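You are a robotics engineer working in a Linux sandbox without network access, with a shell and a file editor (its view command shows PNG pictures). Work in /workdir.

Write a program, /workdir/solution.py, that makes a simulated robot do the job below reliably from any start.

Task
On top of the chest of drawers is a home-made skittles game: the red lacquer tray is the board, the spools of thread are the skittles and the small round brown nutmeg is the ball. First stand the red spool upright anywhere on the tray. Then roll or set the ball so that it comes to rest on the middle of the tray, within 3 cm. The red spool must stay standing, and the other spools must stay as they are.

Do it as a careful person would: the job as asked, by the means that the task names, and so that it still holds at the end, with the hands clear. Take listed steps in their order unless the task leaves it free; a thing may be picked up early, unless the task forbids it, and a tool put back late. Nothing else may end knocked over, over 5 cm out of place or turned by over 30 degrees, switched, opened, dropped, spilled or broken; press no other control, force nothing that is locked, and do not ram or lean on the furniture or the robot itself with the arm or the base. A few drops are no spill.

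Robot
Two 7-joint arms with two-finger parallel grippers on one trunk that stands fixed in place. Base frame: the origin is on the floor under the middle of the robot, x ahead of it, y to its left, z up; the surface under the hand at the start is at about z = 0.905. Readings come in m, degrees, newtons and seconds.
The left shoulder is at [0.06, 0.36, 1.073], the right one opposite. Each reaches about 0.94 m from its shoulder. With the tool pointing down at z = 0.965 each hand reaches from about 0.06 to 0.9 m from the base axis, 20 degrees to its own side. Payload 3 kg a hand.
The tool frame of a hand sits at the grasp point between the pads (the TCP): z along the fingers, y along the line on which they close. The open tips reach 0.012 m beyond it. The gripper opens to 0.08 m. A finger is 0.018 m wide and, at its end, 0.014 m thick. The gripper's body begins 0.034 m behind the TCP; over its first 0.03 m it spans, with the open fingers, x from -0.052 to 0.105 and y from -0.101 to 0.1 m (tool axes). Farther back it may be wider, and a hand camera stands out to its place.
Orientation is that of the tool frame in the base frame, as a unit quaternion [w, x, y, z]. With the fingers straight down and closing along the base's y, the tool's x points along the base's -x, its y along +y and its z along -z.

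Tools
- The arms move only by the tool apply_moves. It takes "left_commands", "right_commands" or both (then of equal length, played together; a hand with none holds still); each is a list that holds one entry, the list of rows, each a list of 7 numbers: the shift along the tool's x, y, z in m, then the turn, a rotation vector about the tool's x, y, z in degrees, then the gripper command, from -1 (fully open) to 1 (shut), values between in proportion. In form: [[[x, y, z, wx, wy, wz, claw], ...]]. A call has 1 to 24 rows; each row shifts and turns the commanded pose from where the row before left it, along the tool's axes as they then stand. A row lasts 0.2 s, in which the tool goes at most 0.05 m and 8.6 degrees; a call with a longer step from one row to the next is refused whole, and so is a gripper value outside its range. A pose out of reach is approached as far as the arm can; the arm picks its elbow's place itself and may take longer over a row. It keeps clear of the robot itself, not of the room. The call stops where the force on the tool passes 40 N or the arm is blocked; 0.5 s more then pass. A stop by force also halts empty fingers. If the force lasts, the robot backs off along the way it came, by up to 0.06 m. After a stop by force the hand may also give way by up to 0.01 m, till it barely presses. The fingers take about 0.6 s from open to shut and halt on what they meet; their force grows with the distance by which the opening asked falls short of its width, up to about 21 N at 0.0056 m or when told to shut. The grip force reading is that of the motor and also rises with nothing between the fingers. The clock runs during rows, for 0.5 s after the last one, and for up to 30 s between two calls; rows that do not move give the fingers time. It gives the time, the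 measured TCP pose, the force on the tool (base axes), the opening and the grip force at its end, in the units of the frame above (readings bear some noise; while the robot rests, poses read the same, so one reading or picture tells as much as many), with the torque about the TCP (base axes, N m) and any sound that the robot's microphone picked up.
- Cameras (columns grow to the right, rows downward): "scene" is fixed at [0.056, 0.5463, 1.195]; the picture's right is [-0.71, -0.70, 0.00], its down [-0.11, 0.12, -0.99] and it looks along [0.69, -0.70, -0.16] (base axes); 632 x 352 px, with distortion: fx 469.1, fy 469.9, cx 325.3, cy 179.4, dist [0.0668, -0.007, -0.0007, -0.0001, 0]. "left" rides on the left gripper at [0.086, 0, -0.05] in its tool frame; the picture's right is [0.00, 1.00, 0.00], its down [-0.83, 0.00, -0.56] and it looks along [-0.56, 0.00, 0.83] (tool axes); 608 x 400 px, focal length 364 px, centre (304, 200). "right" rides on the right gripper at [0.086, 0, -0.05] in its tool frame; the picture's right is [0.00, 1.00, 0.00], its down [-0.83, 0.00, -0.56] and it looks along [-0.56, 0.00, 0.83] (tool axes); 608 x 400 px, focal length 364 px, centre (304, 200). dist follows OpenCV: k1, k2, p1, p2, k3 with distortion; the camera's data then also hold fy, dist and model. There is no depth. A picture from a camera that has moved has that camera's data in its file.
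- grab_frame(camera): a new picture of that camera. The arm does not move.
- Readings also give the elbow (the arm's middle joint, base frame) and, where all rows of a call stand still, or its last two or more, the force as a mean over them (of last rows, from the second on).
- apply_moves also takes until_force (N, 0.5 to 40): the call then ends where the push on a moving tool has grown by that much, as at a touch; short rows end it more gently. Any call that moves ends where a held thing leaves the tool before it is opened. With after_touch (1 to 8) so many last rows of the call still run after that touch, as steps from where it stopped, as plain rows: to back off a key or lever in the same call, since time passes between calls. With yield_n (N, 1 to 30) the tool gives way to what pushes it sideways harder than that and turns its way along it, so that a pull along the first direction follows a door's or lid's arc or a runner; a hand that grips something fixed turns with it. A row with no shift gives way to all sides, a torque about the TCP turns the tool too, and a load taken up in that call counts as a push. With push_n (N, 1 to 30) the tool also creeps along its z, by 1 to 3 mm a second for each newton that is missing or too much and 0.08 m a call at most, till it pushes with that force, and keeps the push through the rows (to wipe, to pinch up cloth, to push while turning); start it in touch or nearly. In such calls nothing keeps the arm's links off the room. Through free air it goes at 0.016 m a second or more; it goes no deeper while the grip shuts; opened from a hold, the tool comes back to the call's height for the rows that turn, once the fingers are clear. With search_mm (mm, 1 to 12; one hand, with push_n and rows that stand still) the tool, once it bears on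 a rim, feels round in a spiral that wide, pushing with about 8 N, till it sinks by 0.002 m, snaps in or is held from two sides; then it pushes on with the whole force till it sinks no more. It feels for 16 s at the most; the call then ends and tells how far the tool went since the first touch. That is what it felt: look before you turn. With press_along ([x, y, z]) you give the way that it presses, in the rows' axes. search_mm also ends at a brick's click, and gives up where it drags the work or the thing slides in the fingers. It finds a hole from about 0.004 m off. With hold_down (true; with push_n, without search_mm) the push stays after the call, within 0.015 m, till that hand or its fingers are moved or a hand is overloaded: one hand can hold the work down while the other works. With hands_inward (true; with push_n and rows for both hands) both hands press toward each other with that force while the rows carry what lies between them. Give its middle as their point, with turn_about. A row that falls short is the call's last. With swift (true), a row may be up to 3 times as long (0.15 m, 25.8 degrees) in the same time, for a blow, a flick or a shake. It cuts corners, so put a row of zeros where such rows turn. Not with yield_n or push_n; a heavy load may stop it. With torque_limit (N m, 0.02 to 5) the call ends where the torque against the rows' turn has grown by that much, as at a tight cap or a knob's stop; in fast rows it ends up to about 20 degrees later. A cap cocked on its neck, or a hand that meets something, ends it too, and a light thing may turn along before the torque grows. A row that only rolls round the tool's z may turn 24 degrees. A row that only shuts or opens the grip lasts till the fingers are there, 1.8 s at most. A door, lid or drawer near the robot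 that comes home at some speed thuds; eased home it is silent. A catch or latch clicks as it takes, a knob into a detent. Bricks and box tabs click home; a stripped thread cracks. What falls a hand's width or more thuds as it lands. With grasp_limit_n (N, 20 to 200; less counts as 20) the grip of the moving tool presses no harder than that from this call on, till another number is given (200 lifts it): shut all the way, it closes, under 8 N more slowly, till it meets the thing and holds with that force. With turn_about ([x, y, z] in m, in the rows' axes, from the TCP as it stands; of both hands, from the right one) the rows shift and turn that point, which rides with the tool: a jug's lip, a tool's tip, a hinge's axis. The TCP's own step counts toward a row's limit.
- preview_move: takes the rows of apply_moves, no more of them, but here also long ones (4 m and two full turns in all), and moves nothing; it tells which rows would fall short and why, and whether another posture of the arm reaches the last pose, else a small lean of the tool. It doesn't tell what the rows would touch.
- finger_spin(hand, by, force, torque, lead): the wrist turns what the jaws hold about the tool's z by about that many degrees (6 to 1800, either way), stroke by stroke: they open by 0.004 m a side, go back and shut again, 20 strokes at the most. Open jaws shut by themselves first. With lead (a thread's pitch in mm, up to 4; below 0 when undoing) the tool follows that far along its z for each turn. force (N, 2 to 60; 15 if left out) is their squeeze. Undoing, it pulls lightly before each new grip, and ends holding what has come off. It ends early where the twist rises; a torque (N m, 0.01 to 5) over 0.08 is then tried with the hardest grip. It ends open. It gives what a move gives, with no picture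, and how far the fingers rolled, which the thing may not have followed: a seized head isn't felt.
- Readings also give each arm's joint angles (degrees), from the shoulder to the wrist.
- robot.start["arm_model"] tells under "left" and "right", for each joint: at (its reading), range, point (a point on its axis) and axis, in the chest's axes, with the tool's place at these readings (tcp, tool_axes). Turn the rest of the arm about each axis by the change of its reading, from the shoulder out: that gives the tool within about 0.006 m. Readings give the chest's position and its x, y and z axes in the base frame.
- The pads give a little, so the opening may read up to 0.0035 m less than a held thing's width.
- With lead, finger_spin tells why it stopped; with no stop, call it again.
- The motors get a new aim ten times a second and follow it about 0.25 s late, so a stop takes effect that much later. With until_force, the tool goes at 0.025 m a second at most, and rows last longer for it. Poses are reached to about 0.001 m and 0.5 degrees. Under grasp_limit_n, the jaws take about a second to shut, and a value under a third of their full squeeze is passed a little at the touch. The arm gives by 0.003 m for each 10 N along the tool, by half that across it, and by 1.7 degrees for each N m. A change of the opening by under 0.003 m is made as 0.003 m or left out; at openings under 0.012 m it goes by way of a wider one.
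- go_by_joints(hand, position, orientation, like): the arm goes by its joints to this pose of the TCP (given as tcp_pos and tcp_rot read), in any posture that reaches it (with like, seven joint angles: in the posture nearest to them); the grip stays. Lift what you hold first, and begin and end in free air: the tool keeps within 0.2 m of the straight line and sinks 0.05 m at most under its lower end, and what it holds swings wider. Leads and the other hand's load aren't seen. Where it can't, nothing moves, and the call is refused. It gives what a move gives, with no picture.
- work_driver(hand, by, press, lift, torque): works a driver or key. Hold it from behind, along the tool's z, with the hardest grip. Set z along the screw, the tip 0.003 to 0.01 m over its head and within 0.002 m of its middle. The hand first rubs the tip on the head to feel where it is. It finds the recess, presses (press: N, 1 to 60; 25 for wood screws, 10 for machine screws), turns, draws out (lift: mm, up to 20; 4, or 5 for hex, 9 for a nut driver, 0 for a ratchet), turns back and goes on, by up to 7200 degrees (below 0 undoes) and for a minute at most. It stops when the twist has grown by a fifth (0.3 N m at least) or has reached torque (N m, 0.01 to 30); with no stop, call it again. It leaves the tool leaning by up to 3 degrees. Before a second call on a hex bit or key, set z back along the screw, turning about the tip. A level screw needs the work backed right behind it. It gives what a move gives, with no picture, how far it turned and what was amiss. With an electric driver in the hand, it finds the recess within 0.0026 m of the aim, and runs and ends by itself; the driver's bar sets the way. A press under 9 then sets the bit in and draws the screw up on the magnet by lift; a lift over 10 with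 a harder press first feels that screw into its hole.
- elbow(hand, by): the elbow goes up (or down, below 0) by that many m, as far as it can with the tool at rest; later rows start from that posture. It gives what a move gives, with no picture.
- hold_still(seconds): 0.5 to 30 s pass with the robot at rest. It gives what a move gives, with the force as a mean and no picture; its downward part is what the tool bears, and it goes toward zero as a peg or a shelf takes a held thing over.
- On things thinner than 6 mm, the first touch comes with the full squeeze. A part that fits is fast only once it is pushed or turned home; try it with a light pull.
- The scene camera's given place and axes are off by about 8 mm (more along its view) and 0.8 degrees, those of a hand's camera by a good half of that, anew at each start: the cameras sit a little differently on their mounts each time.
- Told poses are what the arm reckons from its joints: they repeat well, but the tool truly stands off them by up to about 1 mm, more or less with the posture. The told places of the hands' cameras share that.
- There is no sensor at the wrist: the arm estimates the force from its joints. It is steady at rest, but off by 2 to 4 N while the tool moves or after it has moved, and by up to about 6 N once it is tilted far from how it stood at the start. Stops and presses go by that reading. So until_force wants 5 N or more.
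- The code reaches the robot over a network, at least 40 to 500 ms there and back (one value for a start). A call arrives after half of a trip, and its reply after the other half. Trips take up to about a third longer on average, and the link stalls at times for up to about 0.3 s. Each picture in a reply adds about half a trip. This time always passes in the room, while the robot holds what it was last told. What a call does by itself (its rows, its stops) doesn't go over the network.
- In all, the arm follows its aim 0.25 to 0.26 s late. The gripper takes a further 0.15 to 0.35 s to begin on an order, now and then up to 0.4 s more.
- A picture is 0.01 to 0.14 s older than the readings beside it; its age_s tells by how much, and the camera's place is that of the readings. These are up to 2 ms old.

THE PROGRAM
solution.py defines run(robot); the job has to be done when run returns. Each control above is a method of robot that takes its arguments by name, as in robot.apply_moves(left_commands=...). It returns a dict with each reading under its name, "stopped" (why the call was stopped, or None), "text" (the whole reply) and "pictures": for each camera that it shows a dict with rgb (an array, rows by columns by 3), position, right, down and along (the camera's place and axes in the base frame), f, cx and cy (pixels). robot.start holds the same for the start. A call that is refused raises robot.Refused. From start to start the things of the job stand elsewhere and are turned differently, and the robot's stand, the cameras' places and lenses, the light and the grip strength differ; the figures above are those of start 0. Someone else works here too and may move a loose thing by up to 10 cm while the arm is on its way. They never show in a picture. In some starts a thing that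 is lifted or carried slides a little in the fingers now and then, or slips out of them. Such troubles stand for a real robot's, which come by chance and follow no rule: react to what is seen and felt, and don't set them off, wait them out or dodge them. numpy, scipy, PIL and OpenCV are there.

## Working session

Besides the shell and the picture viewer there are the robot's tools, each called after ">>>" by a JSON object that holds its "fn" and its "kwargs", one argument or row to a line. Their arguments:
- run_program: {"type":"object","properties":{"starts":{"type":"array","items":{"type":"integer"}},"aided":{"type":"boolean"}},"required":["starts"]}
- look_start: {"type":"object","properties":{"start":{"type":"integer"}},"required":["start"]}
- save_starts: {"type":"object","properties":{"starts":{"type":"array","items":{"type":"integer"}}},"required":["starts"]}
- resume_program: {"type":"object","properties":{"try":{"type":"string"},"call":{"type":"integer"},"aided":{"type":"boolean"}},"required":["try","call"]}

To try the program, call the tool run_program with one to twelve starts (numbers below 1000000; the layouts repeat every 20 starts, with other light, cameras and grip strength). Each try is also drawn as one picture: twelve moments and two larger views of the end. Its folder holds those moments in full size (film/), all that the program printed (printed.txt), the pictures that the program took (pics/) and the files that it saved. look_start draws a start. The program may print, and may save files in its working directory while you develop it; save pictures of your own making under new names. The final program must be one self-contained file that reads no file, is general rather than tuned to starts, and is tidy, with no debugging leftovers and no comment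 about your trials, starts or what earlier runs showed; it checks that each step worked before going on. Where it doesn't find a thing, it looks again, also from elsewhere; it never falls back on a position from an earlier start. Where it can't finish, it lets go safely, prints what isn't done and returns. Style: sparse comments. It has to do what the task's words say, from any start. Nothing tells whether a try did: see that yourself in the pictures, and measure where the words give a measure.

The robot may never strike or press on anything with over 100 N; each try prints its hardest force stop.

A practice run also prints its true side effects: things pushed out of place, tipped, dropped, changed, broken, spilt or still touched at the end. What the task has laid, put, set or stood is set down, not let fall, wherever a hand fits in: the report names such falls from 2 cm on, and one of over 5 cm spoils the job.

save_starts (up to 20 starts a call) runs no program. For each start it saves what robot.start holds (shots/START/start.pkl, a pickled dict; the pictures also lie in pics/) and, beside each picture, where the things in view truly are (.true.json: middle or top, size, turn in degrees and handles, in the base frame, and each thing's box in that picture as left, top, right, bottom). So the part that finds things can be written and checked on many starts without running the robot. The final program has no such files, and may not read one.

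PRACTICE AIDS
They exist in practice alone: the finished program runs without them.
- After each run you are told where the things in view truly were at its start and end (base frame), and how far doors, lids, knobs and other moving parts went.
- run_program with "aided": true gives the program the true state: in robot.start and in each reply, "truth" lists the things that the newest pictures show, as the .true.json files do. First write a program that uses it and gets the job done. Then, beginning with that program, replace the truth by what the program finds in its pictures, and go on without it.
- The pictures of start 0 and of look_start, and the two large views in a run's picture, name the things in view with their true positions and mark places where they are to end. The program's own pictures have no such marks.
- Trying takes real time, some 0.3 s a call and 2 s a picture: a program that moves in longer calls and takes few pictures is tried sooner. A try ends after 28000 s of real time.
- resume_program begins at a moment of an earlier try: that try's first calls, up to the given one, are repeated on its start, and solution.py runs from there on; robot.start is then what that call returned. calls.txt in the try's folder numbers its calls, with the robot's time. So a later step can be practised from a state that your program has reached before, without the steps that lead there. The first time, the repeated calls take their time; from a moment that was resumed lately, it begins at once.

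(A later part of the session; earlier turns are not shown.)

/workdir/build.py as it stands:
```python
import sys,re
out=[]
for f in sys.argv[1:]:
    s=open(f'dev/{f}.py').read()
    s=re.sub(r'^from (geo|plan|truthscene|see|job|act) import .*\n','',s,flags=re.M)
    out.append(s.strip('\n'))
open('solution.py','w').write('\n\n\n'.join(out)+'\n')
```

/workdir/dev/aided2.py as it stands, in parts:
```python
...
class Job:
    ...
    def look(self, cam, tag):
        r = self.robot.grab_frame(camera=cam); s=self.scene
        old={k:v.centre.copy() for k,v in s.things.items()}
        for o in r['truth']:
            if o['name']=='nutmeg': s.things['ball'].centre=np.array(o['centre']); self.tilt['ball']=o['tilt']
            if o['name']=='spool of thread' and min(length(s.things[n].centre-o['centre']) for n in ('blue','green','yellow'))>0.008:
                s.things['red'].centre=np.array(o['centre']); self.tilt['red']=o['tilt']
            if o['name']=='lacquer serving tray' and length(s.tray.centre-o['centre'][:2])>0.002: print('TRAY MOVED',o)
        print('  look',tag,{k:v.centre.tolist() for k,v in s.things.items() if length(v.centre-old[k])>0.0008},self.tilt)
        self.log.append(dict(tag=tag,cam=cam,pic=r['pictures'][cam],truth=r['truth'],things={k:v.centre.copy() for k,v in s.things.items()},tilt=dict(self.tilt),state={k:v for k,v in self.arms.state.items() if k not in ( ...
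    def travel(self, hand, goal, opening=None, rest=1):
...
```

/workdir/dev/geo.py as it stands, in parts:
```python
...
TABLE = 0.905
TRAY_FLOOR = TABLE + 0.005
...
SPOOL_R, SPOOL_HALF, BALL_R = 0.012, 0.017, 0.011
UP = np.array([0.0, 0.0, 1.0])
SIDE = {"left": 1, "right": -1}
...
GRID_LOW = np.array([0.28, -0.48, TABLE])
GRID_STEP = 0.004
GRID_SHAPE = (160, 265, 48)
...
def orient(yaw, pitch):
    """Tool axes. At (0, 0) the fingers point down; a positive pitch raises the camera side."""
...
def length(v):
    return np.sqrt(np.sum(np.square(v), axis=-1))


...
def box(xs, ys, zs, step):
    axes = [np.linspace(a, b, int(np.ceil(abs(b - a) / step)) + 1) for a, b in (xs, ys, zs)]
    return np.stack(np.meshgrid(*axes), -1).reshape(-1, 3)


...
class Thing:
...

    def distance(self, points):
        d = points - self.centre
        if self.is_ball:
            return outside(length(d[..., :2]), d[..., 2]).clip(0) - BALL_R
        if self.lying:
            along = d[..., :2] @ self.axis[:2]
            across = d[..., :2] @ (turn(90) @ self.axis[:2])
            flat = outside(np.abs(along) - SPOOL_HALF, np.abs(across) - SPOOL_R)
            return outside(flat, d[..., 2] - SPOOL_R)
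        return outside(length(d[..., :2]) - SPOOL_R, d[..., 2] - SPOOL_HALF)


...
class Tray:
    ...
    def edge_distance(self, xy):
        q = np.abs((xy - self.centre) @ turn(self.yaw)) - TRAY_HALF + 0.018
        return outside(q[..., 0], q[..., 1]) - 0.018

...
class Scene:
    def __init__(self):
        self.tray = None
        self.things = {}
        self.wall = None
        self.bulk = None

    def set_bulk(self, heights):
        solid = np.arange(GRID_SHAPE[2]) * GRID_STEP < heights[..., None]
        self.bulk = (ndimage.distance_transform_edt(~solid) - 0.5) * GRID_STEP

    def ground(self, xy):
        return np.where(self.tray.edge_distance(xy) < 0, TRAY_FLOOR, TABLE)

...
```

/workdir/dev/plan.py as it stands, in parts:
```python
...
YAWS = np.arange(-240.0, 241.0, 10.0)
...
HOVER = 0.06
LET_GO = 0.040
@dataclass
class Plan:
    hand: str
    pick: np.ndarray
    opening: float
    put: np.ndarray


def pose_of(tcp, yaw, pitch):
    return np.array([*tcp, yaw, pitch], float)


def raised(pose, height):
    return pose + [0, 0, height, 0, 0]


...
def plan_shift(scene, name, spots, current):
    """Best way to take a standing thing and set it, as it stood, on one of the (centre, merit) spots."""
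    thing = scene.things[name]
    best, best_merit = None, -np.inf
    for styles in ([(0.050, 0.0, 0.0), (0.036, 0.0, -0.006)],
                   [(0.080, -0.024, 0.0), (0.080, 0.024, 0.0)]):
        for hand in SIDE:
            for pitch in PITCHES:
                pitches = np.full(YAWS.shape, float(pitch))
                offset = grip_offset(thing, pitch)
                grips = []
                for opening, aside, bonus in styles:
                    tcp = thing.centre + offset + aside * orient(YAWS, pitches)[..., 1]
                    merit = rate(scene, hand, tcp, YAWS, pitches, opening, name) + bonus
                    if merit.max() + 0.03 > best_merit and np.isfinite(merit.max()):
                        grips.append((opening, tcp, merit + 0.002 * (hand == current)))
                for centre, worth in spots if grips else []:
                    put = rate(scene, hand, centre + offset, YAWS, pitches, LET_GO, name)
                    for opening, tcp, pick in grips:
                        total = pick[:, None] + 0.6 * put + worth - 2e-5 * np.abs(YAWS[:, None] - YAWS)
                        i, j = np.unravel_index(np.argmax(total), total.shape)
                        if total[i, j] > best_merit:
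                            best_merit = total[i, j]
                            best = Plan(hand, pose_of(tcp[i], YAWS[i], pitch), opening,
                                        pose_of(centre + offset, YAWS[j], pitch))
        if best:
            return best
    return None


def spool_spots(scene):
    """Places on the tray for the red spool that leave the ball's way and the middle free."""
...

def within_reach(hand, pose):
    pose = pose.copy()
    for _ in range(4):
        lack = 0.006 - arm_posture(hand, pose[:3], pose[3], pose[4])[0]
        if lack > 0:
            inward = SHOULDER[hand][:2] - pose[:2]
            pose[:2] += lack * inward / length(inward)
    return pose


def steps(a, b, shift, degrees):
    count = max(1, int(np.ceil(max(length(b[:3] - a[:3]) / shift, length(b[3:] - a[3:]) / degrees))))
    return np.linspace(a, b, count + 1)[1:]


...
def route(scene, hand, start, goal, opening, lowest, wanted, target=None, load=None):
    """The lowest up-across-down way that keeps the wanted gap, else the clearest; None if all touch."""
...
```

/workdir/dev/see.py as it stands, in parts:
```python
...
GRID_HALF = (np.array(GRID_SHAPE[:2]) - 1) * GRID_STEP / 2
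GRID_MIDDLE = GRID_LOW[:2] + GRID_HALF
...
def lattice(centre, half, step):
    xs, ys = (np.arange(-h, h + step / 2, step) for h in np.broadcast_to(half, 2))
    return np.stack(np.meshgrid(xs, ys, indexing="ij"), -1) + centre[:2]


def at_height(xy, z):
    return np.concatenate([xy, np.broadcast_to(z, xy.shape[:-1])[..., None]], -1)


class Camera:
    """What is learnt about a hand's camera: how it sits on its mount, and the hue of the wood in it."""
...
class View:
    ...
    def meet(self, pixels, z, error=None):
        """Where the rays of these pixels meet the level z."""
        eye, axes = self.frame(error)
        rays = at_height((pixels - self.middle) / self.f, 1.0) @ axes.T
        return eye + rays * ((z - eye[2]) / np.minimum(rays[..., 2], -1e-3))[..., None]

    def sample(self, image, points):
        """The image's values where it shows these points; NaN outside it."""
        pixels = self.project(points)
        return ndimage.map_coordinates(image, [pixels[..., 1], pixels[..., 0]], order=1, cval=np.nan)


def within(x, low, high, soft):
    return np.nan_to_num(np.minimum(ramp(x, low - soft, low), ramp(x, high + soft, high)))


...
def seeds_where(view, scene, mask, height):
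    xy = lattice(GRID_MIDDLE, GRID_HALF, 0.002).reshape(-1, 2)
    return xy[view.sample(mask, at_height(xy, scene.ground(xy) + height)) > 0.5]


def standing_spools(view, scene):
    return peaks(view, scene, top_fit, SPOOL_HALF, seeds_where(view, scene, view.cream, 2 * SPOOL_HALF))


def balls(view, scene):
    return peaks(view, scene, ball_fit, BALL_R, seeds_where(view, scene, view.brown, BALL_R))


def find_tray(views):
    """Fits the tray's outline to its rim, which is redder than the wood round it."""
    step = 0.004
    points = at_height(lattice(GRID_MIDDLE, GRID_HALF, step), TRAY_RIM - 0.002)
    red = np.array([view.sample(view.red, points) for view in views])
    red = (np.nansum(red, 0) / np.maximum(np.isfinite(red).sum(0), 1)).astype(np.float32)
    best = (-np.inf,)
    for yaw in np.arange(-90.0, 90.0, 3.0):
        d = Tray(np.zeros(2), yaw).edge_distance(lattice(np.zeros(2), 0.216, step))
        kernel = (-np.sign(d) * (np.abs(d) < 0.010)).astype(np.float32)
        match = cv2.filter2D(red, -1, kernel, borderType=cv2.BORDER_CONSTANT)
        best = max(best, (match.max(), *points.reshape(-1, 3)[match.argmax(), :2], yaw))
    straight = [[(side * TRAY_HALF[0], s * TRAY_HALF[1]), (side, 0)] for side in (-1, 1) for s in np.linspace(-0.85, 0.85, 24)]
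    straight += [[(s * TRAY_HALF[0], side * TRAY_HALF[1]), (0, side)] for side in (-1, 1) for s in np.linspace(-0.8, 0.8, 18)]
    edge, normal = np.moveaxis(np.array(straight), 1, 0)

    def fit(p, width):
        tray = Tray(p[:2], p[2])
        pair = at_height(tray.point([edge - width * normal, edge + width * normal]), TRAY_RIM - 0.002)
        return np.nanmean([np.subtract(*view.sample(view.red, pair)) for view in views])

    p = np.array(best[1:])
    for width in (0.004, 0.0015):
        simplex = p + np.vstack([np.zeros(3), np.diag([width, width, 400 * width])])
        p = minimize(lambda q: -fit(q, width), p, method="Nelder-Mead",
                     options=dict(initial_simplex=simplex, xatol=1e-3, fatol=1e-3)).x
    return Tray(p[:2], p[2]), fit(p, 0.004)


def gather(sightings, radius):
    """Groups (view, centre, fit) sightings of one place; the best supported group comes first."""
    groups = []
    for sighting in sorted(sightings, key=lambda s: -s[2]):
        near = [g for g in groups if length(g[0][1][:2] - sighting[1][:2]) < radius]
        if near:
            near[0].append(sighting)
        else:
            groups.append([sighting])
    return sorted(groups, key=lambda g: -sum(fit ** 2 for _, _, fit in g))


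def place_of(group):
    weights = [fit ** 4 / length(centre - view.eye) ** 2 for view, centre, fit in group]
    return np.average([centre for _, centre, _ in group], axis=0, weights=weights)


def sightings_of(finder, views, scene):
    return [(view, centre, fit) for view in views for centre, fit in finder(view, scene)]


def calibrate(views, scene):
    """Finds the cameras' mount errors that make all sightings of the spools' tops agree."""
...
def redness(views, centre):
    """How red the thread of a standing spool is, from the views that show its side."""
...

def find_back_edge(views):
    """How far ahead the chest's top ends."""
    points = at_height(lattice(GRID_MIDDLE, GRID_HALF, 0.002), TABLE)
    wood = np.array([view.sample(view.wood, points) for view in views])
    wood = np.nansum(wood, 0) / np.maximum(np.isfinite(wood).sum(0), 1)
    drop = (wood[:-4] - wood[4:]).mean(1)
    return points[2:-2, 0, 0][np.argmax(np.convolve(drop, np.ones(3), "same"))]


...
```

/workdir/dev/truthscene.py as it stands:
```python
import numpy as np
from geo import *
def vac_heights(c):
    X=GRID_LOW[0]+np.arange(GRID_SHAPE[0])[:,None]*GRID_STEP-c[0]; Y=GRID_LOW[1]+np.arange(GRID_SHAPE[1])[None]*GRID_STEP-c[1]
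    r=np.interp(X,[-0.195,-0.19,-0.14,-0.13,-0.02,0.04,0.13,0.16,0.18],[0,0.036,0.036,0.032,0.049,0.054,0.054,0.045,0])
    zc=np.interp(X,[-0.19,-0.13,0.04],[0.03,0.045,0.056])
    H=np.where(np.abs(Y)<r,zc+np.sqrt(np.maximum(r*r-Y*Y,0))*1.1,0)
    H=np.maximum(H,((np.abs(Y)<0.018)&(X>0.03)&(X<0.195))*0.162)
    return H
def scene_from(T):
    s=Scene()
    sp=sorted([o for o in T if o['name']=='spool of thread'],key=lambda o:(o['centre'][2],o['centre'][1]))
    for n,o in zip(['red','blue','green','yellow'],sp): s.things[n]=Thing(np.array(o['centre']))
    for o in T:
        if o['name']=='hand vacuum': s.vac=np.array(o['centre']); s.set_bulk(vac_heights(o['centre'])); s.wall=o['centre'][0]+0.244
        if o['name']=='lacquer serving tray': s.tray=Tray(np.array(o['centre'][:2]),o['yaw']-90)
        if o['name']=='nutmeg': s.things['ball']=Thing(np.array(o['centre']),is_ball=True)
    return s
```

View /workdir/pics/t.png

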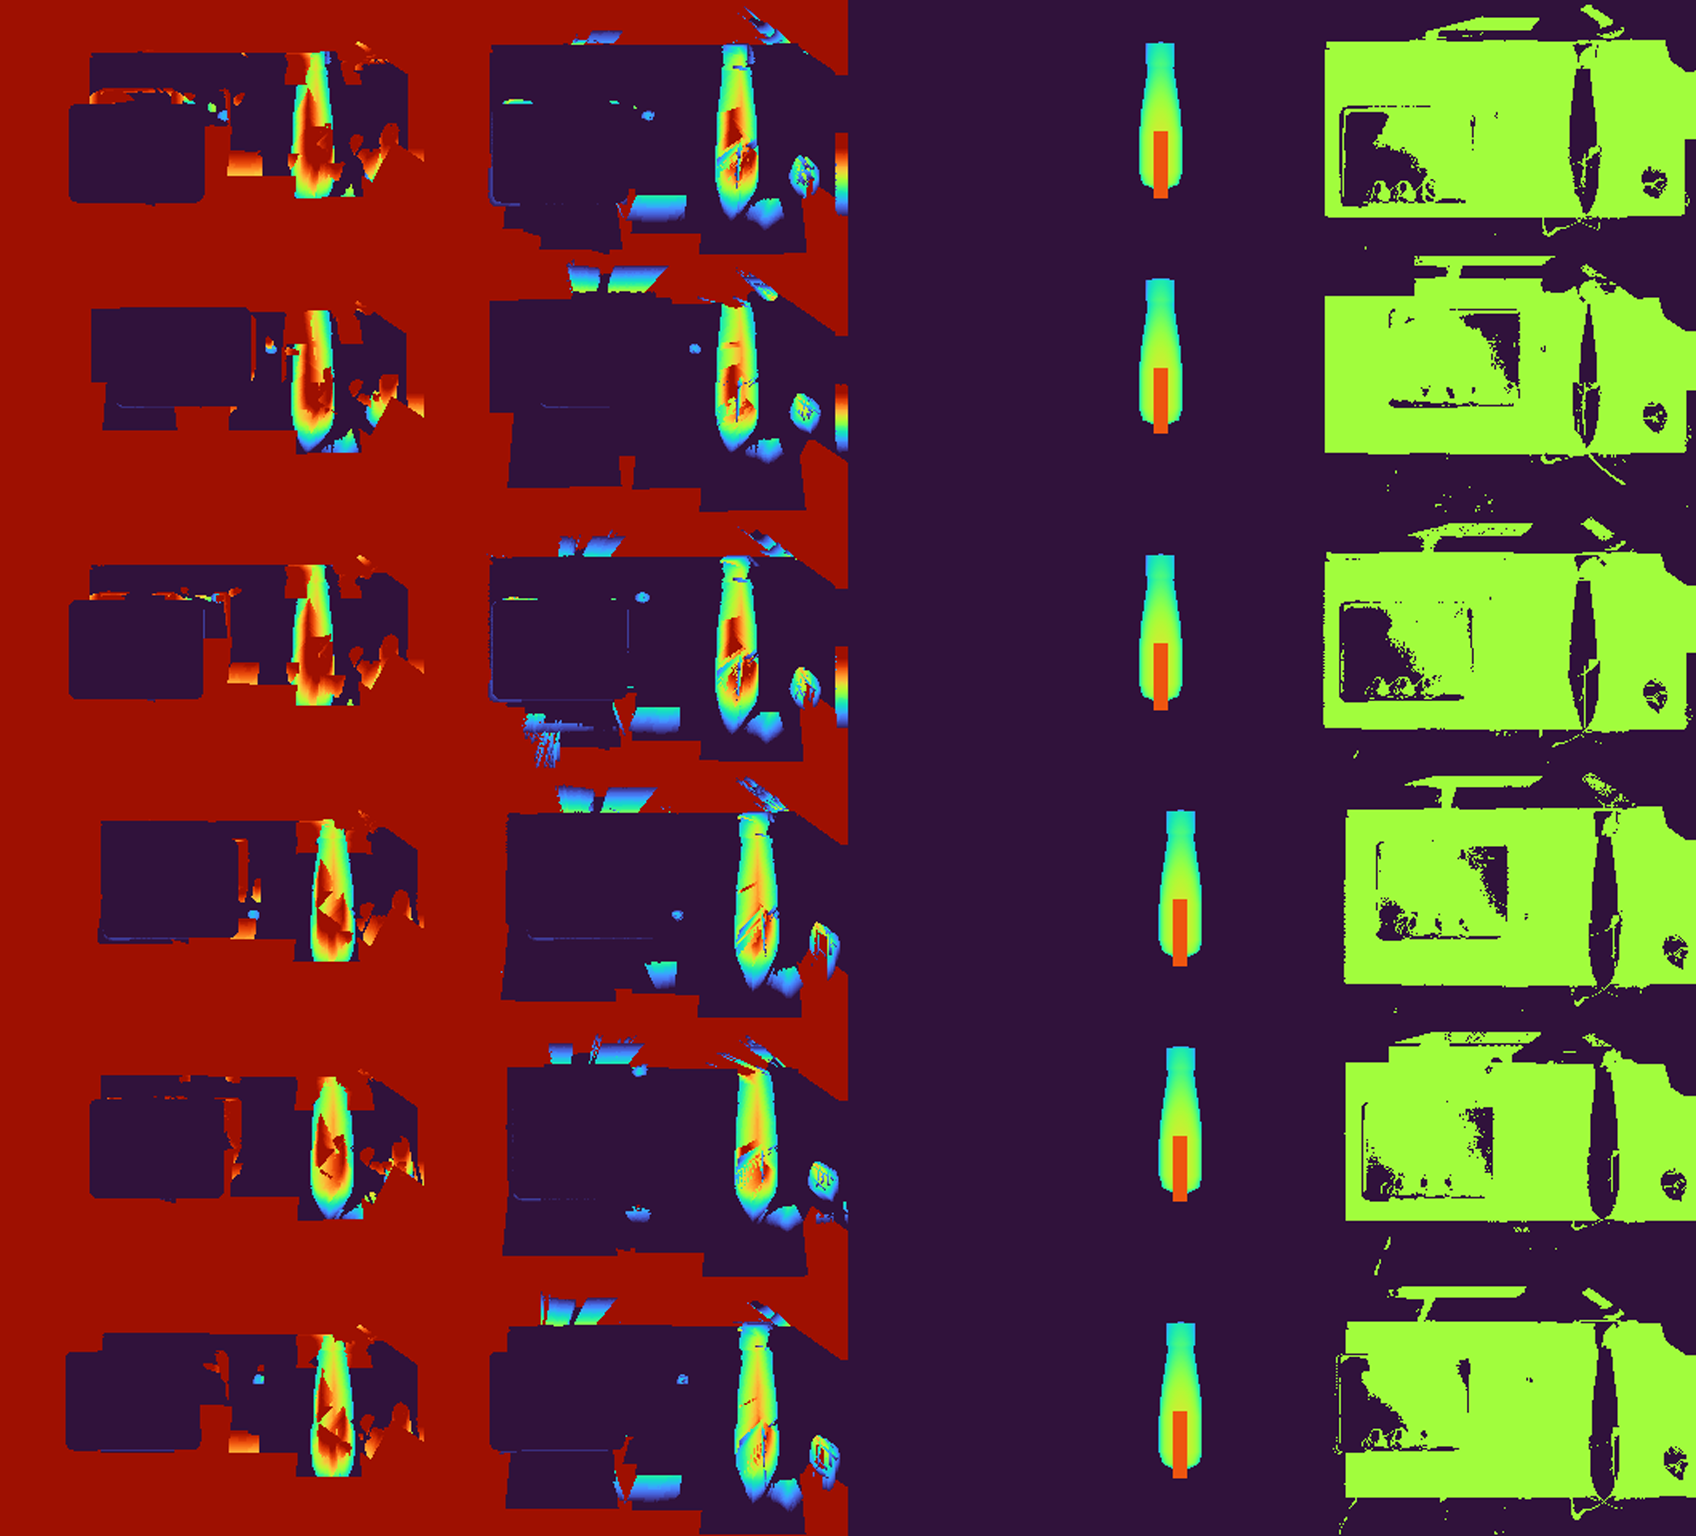

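```bash
cd /workdir/dev && python3 - <<'E'
s=open('see.py').read()
a=s.index('def find_back_edge')
s=s[:a]+'''def find_chest(views):
    """The low and the high corner of the chest's wooden top."""
    points = at_height(lattice(GRID_MIDDLE, GRID_HALF, 0.002), TABLE)
    wood = mean_seen([view.sample(view.wood, points) for view in views]) > 0.5
    xs = points[wood.mean(1) > 0.3, 0, 0]
    ys = points[0, wood.mean(0) > 0.3, 1]
    return np.array([xs[0], ys[0]]), np.array([xs[-1], ys[-1]])


def find_bulk(views, scene):
    """Heights of the large things: what is left when all space seen against wood or wall is cut away."""
    xy = lattice(GRID_MIDDLE, GRID_HALF, GRID_STEP)
    area = scene.on_chest(xy) & (scene.tray.edge_distance(xy) > 0.004)
    cells = np.argwhere(np.broadcast_to(area[..., None], GRID_SHAPE))
    hidden = area.copy()
    for view in views:
        pixels = np.moveaxis(np.indices(view.hue.shape)[::-1], 0, -1)
        wall = ((view.meet(pixels, TABLE)[..., 0] > scene.wall - 0.006) & (view.hue > 4)
                & (view.saturation > 0.27) & (view.light > np.median(view.light) - 0.1))
        free = cv2.medianBlur(np.uint8((wall | (view.wood > 0.5)) & ~view.fingers), 5)
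        free = cv2.dilate(cv2.erode(free, np.ones((11, 11))), np.ones((9, 9))).astype(np.float32)
        cells = cells[~(view.sample(free, GRID_LOW + (cells + [0, 0, 0.5]) * GRID_STEP) > 0.5)]
        hidden &= ~(view.sample(free, at_height(xy, TABLE)) > 0.5)
    solid = np.zeros(GRID_SHAPE, bool)
    solid[tuple(cells.T)] = True
    begun = np.maximum.accumulate(solid, -1)
    heights = np.minimum.accumulate(solid | ~begun, -1).sum(-1) * GRID_STEP * begun[..., 17]
    heights = ndimage.grey_closing(heights, (5, 5))
    large = ndimage.binary_opening(heights > 0.02, np.ones((5, 5)))
    large = ndimage.binary_propagation(ndimage.binary_opening(hidden, np.ones((8, 8))), mask=large)
    return heights * ndimage.binary_dilation(large)
'''
s=s.replace('''def within(x''','''def mean_seen(layers):
    return np.nansum(layers, 0) / np.maximum(np.isfinite(layers).sum(0), 1)


def within(x''')
s=s.replace('''    red = np.array([view.sample(view.red, points) for view in views])
    red = (np.nansum(red, 0) / np.maximum(np.isfinite(red).sum(0), 1)).astype(np.float32)
''','''    red = mean_seen([view.sample(view.red, points) for view in views]).astype(np.float32)
''')
s=s.replace("return np.nanmean([np.subtract(*view.sample(view.red, pair)) for view in views])","return mean_seen([np.subtract(*view.sample(view.red, pair)) for view in views]).mean()")
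s=s.replace('''    return xy[view.sample(mask, at_height(xy, scene.ground(xy) + height)) > 0.5]''','''    xy = xy[scene.on_chest(xy) | (scene.tray.edge_distance(xy) < 0)]
    return xy[view.sample(mask, at_height(xy, scene.ground(xy) + height)) > 0.5]''')
open('see.py','w').write(s)
g=open('geo.py').read()
g=g.replace('''        self.wall = None
        self.bulk = None
''','''        self.corners = None
        self.bulk = None

    @property
    def wall(self):
        return self.corners[1][0] + 0.002

    def on_chest(self, xy, margin=0.0):
        return np.all((xy > self.corners[0] + margin) & (xy < self.corners[1] - margin), -1)
''')
open('geo.py','w').write(g)
t=open('truthscene.py').read().replace("s.wall=o['centre'][0]+0.244","s.corners=(s.vac[:2]+[-0.2,-0.65],s.vac[:2]+[0.242,0.24])"); open('truthscene.py','w').write(t)
E
cat > act.py <<'E'
from geo import *
from plan import *


# ---------------------------------------------------------------- moving

class Arms:
    """Moves one hand at a time through poses of x, y, z, yaw and pitch."""

    def __init__(self, robot):
        self.robot, self.state = robot, robot.start
        self.hand = "left"
        self.yaw = {hand: 0.0 for hand in SIDE}
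        self.claw = {hand: -1.0 for hand in SIDE}

    @property
    def frame(self):
        w, x, y, z = self.state[self.hand + "_tcp_rot"]
        return np.array(self.state[self.hand + "_tcp_pos"], float), Rotation.from_quat([x, y, z, w]).as_matrix()

    @property
    def pose(self):
        tcp, axes = self.frame
        yaw, last = np.degrees(np.arctan2(-axes[0, 1], axes[1, 1])), self.yaw[self.hand]
        return pose_of(tcp, last + (yaw - last + 180) % 360 - 180, np.degrees(np.arctan2(axes[2, 0], -axes[2, 2])))

    @property
    def opening(self):
        return self.state[self.hand + "_opening"]

    @property
    def holding(self):
        return self.claw[self.hand] == 1 and 0.014 < self.opening < 0.038

    def play(self, rows, **guard):
        rows = [[*map(float, row), self.claw[self.hand]] for row in rows]
        self.state = self.robot.apply_moves(**{self.hand + "_commands": [rows]}, **guard)
        return not self.state["stopped"]

    def grip(self, opening):
        self.claw[self.hand] = float(1 - opening / 0.04)
        self.play(np.zeros((4, 6))) or self.play(np.zeros((4, 6)))

    def move(self, way, shift=0.04, **guard):
        """Goes through the poses in rows of that shift at most; tells whether nothing stopped it."""
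        poses = [self.pose]
        for goal in way:
            if goal is way[-1] or length((goal - poses[-1]) * [1, 1, 1, 0.001, 0.001]) > 0.0007:
                poses += list(steps(poses[-1], goal, shift, 7.0))
        poses = poses[1:] + poses[-1:]
        for first in range(0, len(poses), 24):
            part, rows = poses[first:first + 24], []
            tcp, axes = self.frame
            for pose in part:
                aim = orient(*pose[3:])
                spin = Rotation.from_matrix(axes.T @ aim).as_rotvec(degrees=True)
                rows.append(np.append(axes.T @ (pose[:3] - tcp), spin))
                tcp, axes = pose[:3], aim
            self.yaw[self.hand] = part[len(part) // 2][3]
            arrived = self.play(rows, **guard)
            self.yaw[self.hand] = self.pose[3]
            if not arrived:
                return False
        return True

    def rise(self, height, shift=0.015):
        goal = within_reach(self.hand, raised(self.pose, height))
        return self.move([goal], shift) or self.move([goal], shift)
E
cat > job.py <<'E'
from geo import *
from plan import *
from see import *
from act import *


# ---------------------------------------------------------------- the job

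HIGH = TABLE + 0.345
VIEWPOINTS = [(0.45, 0.08), (0.56, -0.08), (0.60, 0.14), (0.43, -0.14), (0.50, 0.30), (0.55, -0.28)]
LEFT_SURVEY = [(0.54, 0.48, -35), (0.47, 0.34, 0), (0.62, 0.30, 0), (0.45, 0.18, 0), (0.60, 0.12, 0)]


class Stuck(Exception):
    pass


class Job:
    def __init__(self, robot):
        self.robot = robot
        self.arms = Arms(robot)
        self.scene = Scene()
        self.cameras = {hand: Camera() for hand in SIDE}
        self.set_down = {}

    def look(self):
        hand = self.arms.hand
        return View(self.cameras[hand], self.robot.grab_frame(camera=hand)["pictures"][hand])

    def travel(self, goal, opening=0.08):
        arms = self.arms
        goal = within_reach(arms.hand, goal)
        for _ in range(3):
            way = [goal]
            if self.scene.bulk is not None:
                way = route(self.scene, arms.hand, arms.pose, goal, max(arms.opening, opening), TABLE + 0.075, 0.02)
            if way:
                arms.claw[arms.hand] = float(1 - opening / 0.04)
                if arms.move(way) and length(arms.pose[:3] - goal[:3]) < 0.02:
                    return
            arms.rise(0.04)
        raise Stuck("the hand finds no free way")

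    def look_from(self, x, y, yaw=0, z=HIGH, pitch=15):
        self.travel(np.array([x, y, z, yaw, pitch], float))
        return self.look()

    def use(self, hand):
        if hand != self.arms.hand:
            self.travel(np.array([0.34, 0.48 * SIDE[self.arms.hand], HIGH, 0, 0]))
            self.arms.hand = hand

    def tray_views(self):
        """Nearer views of the spools on the tray, with the hand turned two ways."""
        (x, y), side = self.scene.tray.centre, SIDE[self.arms.hand]
        return [self.look_from(x - 0.01, y + 0.04 + 0.04 * side, -20 * (side > 0), TABLE + 0.21, 5),
                self.look_from(x - 0.01, y + 0.05 + 0.03 * side, -90 * side, TABLE + 0.25, 15)]

    def survey(self):
        scene, views = self.scene, []
        self.use("right")
        for x, y in VIEWPOINTS:
            views.append(self.look_from(x, y))
            scene.tray, fit = find_tray(views)
            if len(views) > 1 and fit > 0.4:
                break
        else:
            raise Stuck("the tray is not to be seen")
        views += self.tray_views()
        self.use("left")
        views += [self.look_from(*place) for place in LEFT_SURVEY] + self.tray_views()
        scene.corners = find_chest(views)
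        calibrate(views, scene)
        scene.corners = find_chest(views)
        if not self.update(views, 0.9):
            self.look_round()
        scene.set_bulk(find_bulk(views, scene))

    def update(self, views, support):
        """Takes over what the views show; tells whether the tray, the red spool and the ball are in them."""
        scene = self.scene
        tray, fit = find_tray(views)
        if fit > 0.4:
            scene.tray = tray
        found = {}
        for group in gather(sightings_of(standing_spools, views, scene), 0.01):
            spool = Thing(place_of(group))
            if redness(views, spool.centre) > 0.5:
                if support_of(group) > support:
                    found.setdefault("red", spool)
            elif len(group) > 1 and scene.tray.edge_distance(spool.centre[:2]) < 0:
                known = [n for n, t in scene.others().items() if length(t.centre - spool.centre) < 0.015]
                scene.things[known[0] if known else len(scene.others())] = spool
        spools = [*scene.others().values(), *found.values()]
        for group in gather(sightings_of(balls, views, scene), 0.01):
            centre = place_of(group)
            if support_of(group) > support and all(s.distance(centre) > 0.008 for s in spools):
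                found.setdefault("ball", Thing(centre, is_ball=True))
        scene.things = {**scene.others(), **found}
        return fit > 0.4 and len(found) == 2

    def look_round(self):
        views = []
        for x, y in VIEWPOINTS:
            views.append(self.look_from(x, y))
            if len(views) > 1 and self.update(views, 0.9):
                return
        self.update(views, 0.4)

    def recheck(self, name):
        """How far the thing below the hand is from where it was thought to be; None if it is gone."""
        view, thing = self.look(), self.scene.things[name]
        if thing.is_ball:
            seen = balls(view, self.scene)
        else:
            seen = [s for s in standing_spools(view, self.scene) if redness([view], s[0]) > 0.5]
        seen = [(fit, centre) for centre, fit in seen if length(centre - thing.centre) < 0.02]
        if not seen:
            return None
        shift = max(seen, key=lambda s: s[0])[1] - thing.centre
        thing.centre = thing.centre + shift
        return shift

    def approach(self, name):
        """Brings a hand just over the thing, following what its camera sees; gives the plan that holds."""
        for _ in range(4):
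            plan = plan_for(self.scene, name, self.arms.hand)
            if plan is None:
                raise Stuck("no hand fits round it")
            self.use(plan.hand)
            for height in look_heights(plan.pick[4]):
                self.travel(raised(plan.pick, height), plan.opening)
                shift = self.recheck(plan.name)
                if shift is None:
                    return None
                if length(shift) > 0.004:
                    break
                plan.pick[:3] += shift
            else:
                return plan
        return None

    def take(self, plan):
        arms = self.arms
        arms.move([raised(plan.pick, min(arms.pose[2] - plan.pick[2], 0.03))], 0.015)
        arms.move([plan.pick], 0.01, until_force=10)
        if length(arms.pose[:3] - plan.pick[:3]) > 0.004:
            return False
        arms.grip(0)
        if not arms.holding:
            arms.grip(plan.opening)
        return arms.holding

    def carry(self, plan):
        arms, scene = self.arms, self.scene
        load = (scene.things[plan.name].outline() - plan.pick[:3]) @ orient(*plan.pick[3:])
        for _ in range(3):
            way = route(scene, arms.hand, arms.pose, raised(plan.put, 0.015), 0.024, plan.pick[2] + 0.028,
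                        0.008, plan.name, load)
            if way is None:
                return False
            if arms.move(way[:1], 0.012) and arms.holding and arms.move(way[1:], 0.02) and arms.holding:
                return True
            arms.state = self.robot.hold_still(seconds=1.0)
            if not arms.holding:
                return False
        return False

    def lower(self, pose):
        """Down to the touch; an early stop counts only if the hand then gets no lower."""
        arms = self.arms
        for _ in range(4):
            before = arms.pose[2]
            arms.move([raised(pose, -0.004)], 0.003, until_force=6)
            if arms.pose[2] < pose[2] + 0.003 or before - arms.pose[2] < 0.003:
                return

    def shift(self, name):
        arms = self.arms
        plan = self.approach(name)
        if plan is None:
            return
        self.set_down.pop(plan.name, None)
        if self.take(plan):
            if self.carry(plan):
                self.lower(plan.put)
                if arms.holding:
                    self.set_down[plan.name] = plan.spot
            self.let_go()
        arms.rise(HOVER)

    def let_go(self):
        arms = self.arms
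        if arms.holding:
            self.lower(np.append(arms.pose[:2], [TABLE, *arms.pose[3:]])) if False else None
            arms.grip(LET_GO)

    def in_place(self, name):
        thing, tray = self.scene.things.get(name), self.scene.tray
        if thing is None or thing.lying or name not in self.set_down:
            return False
        off_middle = length(thing.centre[:2] - tray.centre)
        if thing.is_ball:
            return off_middle < 0.015
        return off_middle > 0.05 and tray.edge_distance(thing.centre[:2]) < -0.02

    def work(self):
        self.survey()
        for _ in range(14):
            name = next((n for n in ("red", "ball") if not self.in_place(n)), None)
            if name is None:
                return
            if name not in self.scene.things:
                raise Stuck("it is not to be seen")
            self.shift(name)
            self.look_round()
        raise Stuck("it keeps going wrong")


def run(robot):
    Job(robot).work()
E
python3 - <<'E'
s=open('see.py').read()
s=s.replace('''def gather(''','''def support_of(group):
    return sum(fit ** 2 for _, _, fit in group)


def gather(''').replace("key=lambda g: -sum(fit ** 2 for _, _, fit in g))","key=support_of, reverse=True)")
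open('see.py','w').write(s)
g=open('geo.py').read()
g=g.replace('''    def ground(self''','''    def others(self):
        return {name: thing for name, thing in self.things.items() if name not in ("red", "ball")}

    def ground(self''')
g=g.replace('''    def distance(self, points):
        d = points''','''    def outline(self):
        """Points on what may meet something when the thing is carried."""
        if self.is_ball:
            return self.centre + box((-0.007, 0.007), (-0.007, 0.007), (-BALL_R, -BALL_R), 0.014)
        across = np.cross(self.axis, UP) if self.lying else np.array([1.0, 0.0, 0.0])
        axes = np.array([across, np.cross(self.axis, across), self.axis])
        return self.centre + box((-SPOOL_R, SPOOL_R), (-SPOOL_R, SPOOL_R), (-SPOOL_HALF, SPOOL_HALF), 0.034) @ axes

    def distance(self, points):
        d = points''')
open('geo.py','w').write(g)
p=open('plan.py').read()
p=p.replace('''class Plan:
    hand: str''','''class Plan:
    name: str
    hand: str''').replace("    put: np.ndarray\n","    put: np.ndarray\n    spot: np.ndarray\n")
p=p.replace('''Plan(hand, pose_of(tcp[i], YAWS[i], pitch), opening,
                                        pose_of(centre + offset, YAWS[j], pitch))''','''Plan(name, hand, pose_of(tcp[i], YAWS[i], pitch), opening,
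                                        pose_of(centre + offset, YAWS[j], pitch), centre)''')
p=p.replace('''def within_reach''','''def plan_for(scene, name, current):
    spots = spool_spots(scene) if name == "red" else [(np.append(scene.tray.centre, TRAY_FLOOR + BALL_R), 0.0)]
    return plan_shift(scene, name, spots, current)


def look_heights(pitch):
    """How far over a grip the hand's camera sees the thing well."""
    return (HOVER, 0.03) if pitch > -10 else (HOVER - 0.0004 * pitch,)


def within_reach''')
open('plan.py','w').write(p)
E
cat > devlog.py <<'E'
import pickle, sys, time, traceback
LOG=[]
def _wrap(cls,name,show):
    f=getattr(cls,name)
    def g(self,*a,**k):
        r=f(self,*a,**k); show(self,r,*a,**k); return r
    setattr(cls,name,g)
def _r(x,n=3): return None if x is None else np.round(x,n).tolist()
def _mv(a,r,way,*x,**k):
    s=a.state; h=a.hand; e=a.pose-way[-1]
    print(f"  t={s['t']} {h} to {_r(way[-1])} n{len(way)} err {_r(e*[1000,1000,1000,1,1],1)} open {a.opening} F {s[h+'_wrist_force']} q7 {s[h+'_joint angles'][-1]}", 'STOP '+str(s['stopped'])[:90] if s['stopped'] else '')
_wrap(Arms,'move',_mv)
_wrap(Arms,'grip',lambda a,r,o: print('  grip',o,'->',a.opening))
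_wrap(Job,'update',lambda j,r,v,s: print('UPDATE',len(v),r,'tray',_r(j.scene.tray.centre,4),_r(j.scene.tray.yaw,1),{k:_r(t.centre,4)+([_r(t.axis,2)] if t.lying else []) for k,t in j.scene.things.items()}))
_wrap(Job,'recheck',lambda j,r,n: print('RECHECK',n,None if r is None else _r(r*1000,1)))
_wrap(Job,'survey',lambda j,r: (print('SURVEY',_r(j.scene.corners),{h:(_r(c.error[:3]*1000,1),_r(np.degrees(c.error[3:]),2)) for h,c in j.cameras.items()})))
_wrap(Job,'take',lambda j,r,p: print('TAKE',r))
_wrap(Job,'carry',lambda j,r,p: print('CARRY',r))
_pf=plan_for
def plan_for(*a):
    t=time.time(); p=_pf(*a); print('PLAN',p and (p.name,p.hand,_r(p.pick),p.opening,_r(p.put)),round(time.time()-t,1)); return p
class _Robot:
    def __init__(s,r): s._r=r; s.start=r.start; s.Refused=r.Refused
    def __getattr__(s,n): return getattr(s._r,n)
    def grab_frame(s,camera):
        r=s._r.grab_frame(camera=camera)
        tag=[f.name for f in traceback.extract_stack() if f.name in('survey','look_round','recheck','shift')][-1]
        LOG.append(dict(tag=tag,cam=camera,pic=r['pictures'][camera],truth=r.get('truth'))); print('  look',len(LOG)-1,tag); return r
_run=run
def run(robot):
    out=sys.stdout; sys.stdout=open('dbg.txt','w',buffering=1)
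    try: _run(_Robot(robot))
    finally:
        pickle.dump(LOG,open('log.pkl','wb')); sys.stdout=out
        print(*[l[:150] for l in open('dbg.txt') if l.startswith(('RECHECK red None','RECHECK ball None','TAKE F','CARRY F','Not done'))],sep='')
E
cd .. && python3 build.py geo see plan act job devlog && python3 -c "import solution"
```

```text
(no output)
```

>>> {"fn": "run_program", "kwargs": {
  "starts": [40,46]
}}

```text
start 40: the program ran to its end; ended at 112 s after 70 calls; force stops 0; side effects: none; picture: runs/011_start40/film.png
truly, at the start (base frame, m): spool of thread middle [0.568, 0.079, 0.922], turned -120.0 degrees; tray top [0.661, -0.14, 0.91], turned 90.0 degrees; nutmeg middle [0.687, 0.091, 0.916], turned 73.0 degrees; hand vacuum power button middle [0.658, 0.3, 1.057], slid to -0.0 (shut 0.0, open 0.002); hand vacuum middle [0.578, 0.3, 0.98], turned 0.0 degrees; lacquer serving tray middle [0.661, -0.14, 0.915], turned 90.0 degrees; spool of thread middle [0.741, -0.21, 0.927], turned 0.0 degrees; spool of thread middle [0.741, -0.15, 0.927], turned 0.0 degrees; spool of thread middle [0.741, -0.09, 0.927], turned 0.0 degrees; lucky gourd ornament middle [0.72, 0.47, 0.95], turned -90.0 degrees; chest towel drawer middle [0.531, -0.122, 0.779], slid to -0.0 (shut 0.0, open 0.302)
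truly, at the end (base frame, m): spool of thread middle [0.595, -0.035, 0.927], turned -120.0 degrees; tray top [0.661, -0.14, 0.91], turned 90.0 degrees; nutmeg middle [0.659, -0.14, 0.921], turned 50.0 degrees; lacquer serving tray middle [0.661, -0.14, 0.915], turned 90.0 degrees; spool of thread middle [0.741, -0.09, 0.927], turned 0.0 degrees; pendulum clock door middle [0.691, -0.641, 1.28], turned to 0.0 degrees (shut 0.0, open 100.0); spool of thread middle [0.741, -0.15, 0.927], turned 0.0 degrees; spool of thread middle [0.741, -0.21, 0.927], turned 0.0 degrees; hand vacuum power button middle [0.658, 0.3, 1.057], slid to -0.0 (shut 0.0, open 0.002)
truly, parts that move: hand vacuum power button slides from 0 (shut) to 2 (open) mm: -0 at the start, -0 to -0 on the way, -0 at the end; chest towel drawer slides from 0 (shut) to 302 (open) mm: -0 at the start, -0 to -0 on the way, -0 at the end; pendulum clock door turns from 0 (shut) to 100 (open) degrees: 0 at the start, 0 to 0 on the way, 0 at the end; chest origami drawer slides from 0 (shut) to 302 (open) mm: 0 at the start, 0 to 0 on the way, 0 at the end; chest shirt drawer slides from 0 (shut) to 302 (open) mm: 0 at the start, 0 to 0 on the way, 0 at the end
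CARRY False

start 46: the program ran to its end; ended at 84 s after 56 calls; force stops 0; side effects: none; picture: runs/011_start46/film.png
truly, at the start (base frame, m): spool of thread middle [0.545, 0.109, 0.922], turned 138.0 degrees; tray top [0.689, -0.09, 0.91], turned 90.0 degrees; nutmeg middle [0.699, 0.168, 0.916], turned -127.0 degrees; hand vacuum power button middle [0.658, 0.35, 1.057], slid to -0.0 (shut 0.0, open 0.002); hand vacuum middle [0.578, 0.35, 0.98], turned 0.0 degrees; spool of thread middle [0.769, -0.16, 0.927], turned 0.0 degrees; lacquer serving tray middle [0.689, -0.09, 0.915], turned 90.0 degrees; spool of thread middle [0.769, -0.1, 0.927], turned 0.0 degrees; spool of thread middle [0.769, -0.04, 0.927], turned 0.0 degrees; lucky gourd ornament middle [0.72, 0.52, 0.95], turned -90.0 degrees; pendulum clock door middle [0.691, -0.591, 1.28], turned to 0.0 degrees (shut 0.0, open 100.0); chest origami drawer middle [0.531, 0.372, 0.779], slid to 0.0 (shut 0.0, open 0.302)
truly, at the end (base frame, m): spool of thread middle [0.623, 0.015, 0.927], turned 138.0 degrees; tray top [0.689, -0.09, 0.91], turned 90.0 degrees; nutmeg middle [0.689, -0.089, 0.921], turned -126.0 degrees; pendulum clock door middle [0.691, -0.591, 1.28], turned to 0.0 degrees (shut 0.0, open 100.0); lacquer serving tray middle [0.689, -0.09, 0.915], turned 90.0 degrees; spool of thread middle [0.769, -0.04, 0.927], turned 0.0 degrees; spool of thread middle [0.769, -0.1, 0.927], turned 0.0 degrees; spool of thread middle [0.769, -0.16, 0.927], turned 0.0 degrees
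truly, parts that move: hand vacuum power button slides from 0 (shut) to 2 (open) mm: -0 at the start, -0 to -0 on the way, -0 at the end; pendulum clock door turns from 0 (shut) to 100 (open) degrees: 0 at the start, 0 to 0 on the way, 0 at the end; chest origami drawer slides from 0 (shut) to 302 (open) mm: 0 at the start, 0 to 0 on the way, 0 at the end; chest towel drawer slides from 0 (shut) to 302 (open) mm: -0 at the start, -0 to -0 on the way, -0 at the end; chest shirt drawer slides from 0 (shut) to 302 (open) mm: 0 at the start, 0 to 0 on the way, 0 at the end; chest sock drawer slides from 0 (shut) to 302 (open) mm: -0 at the start, -0 to -0 on the way, -0 at the end
```

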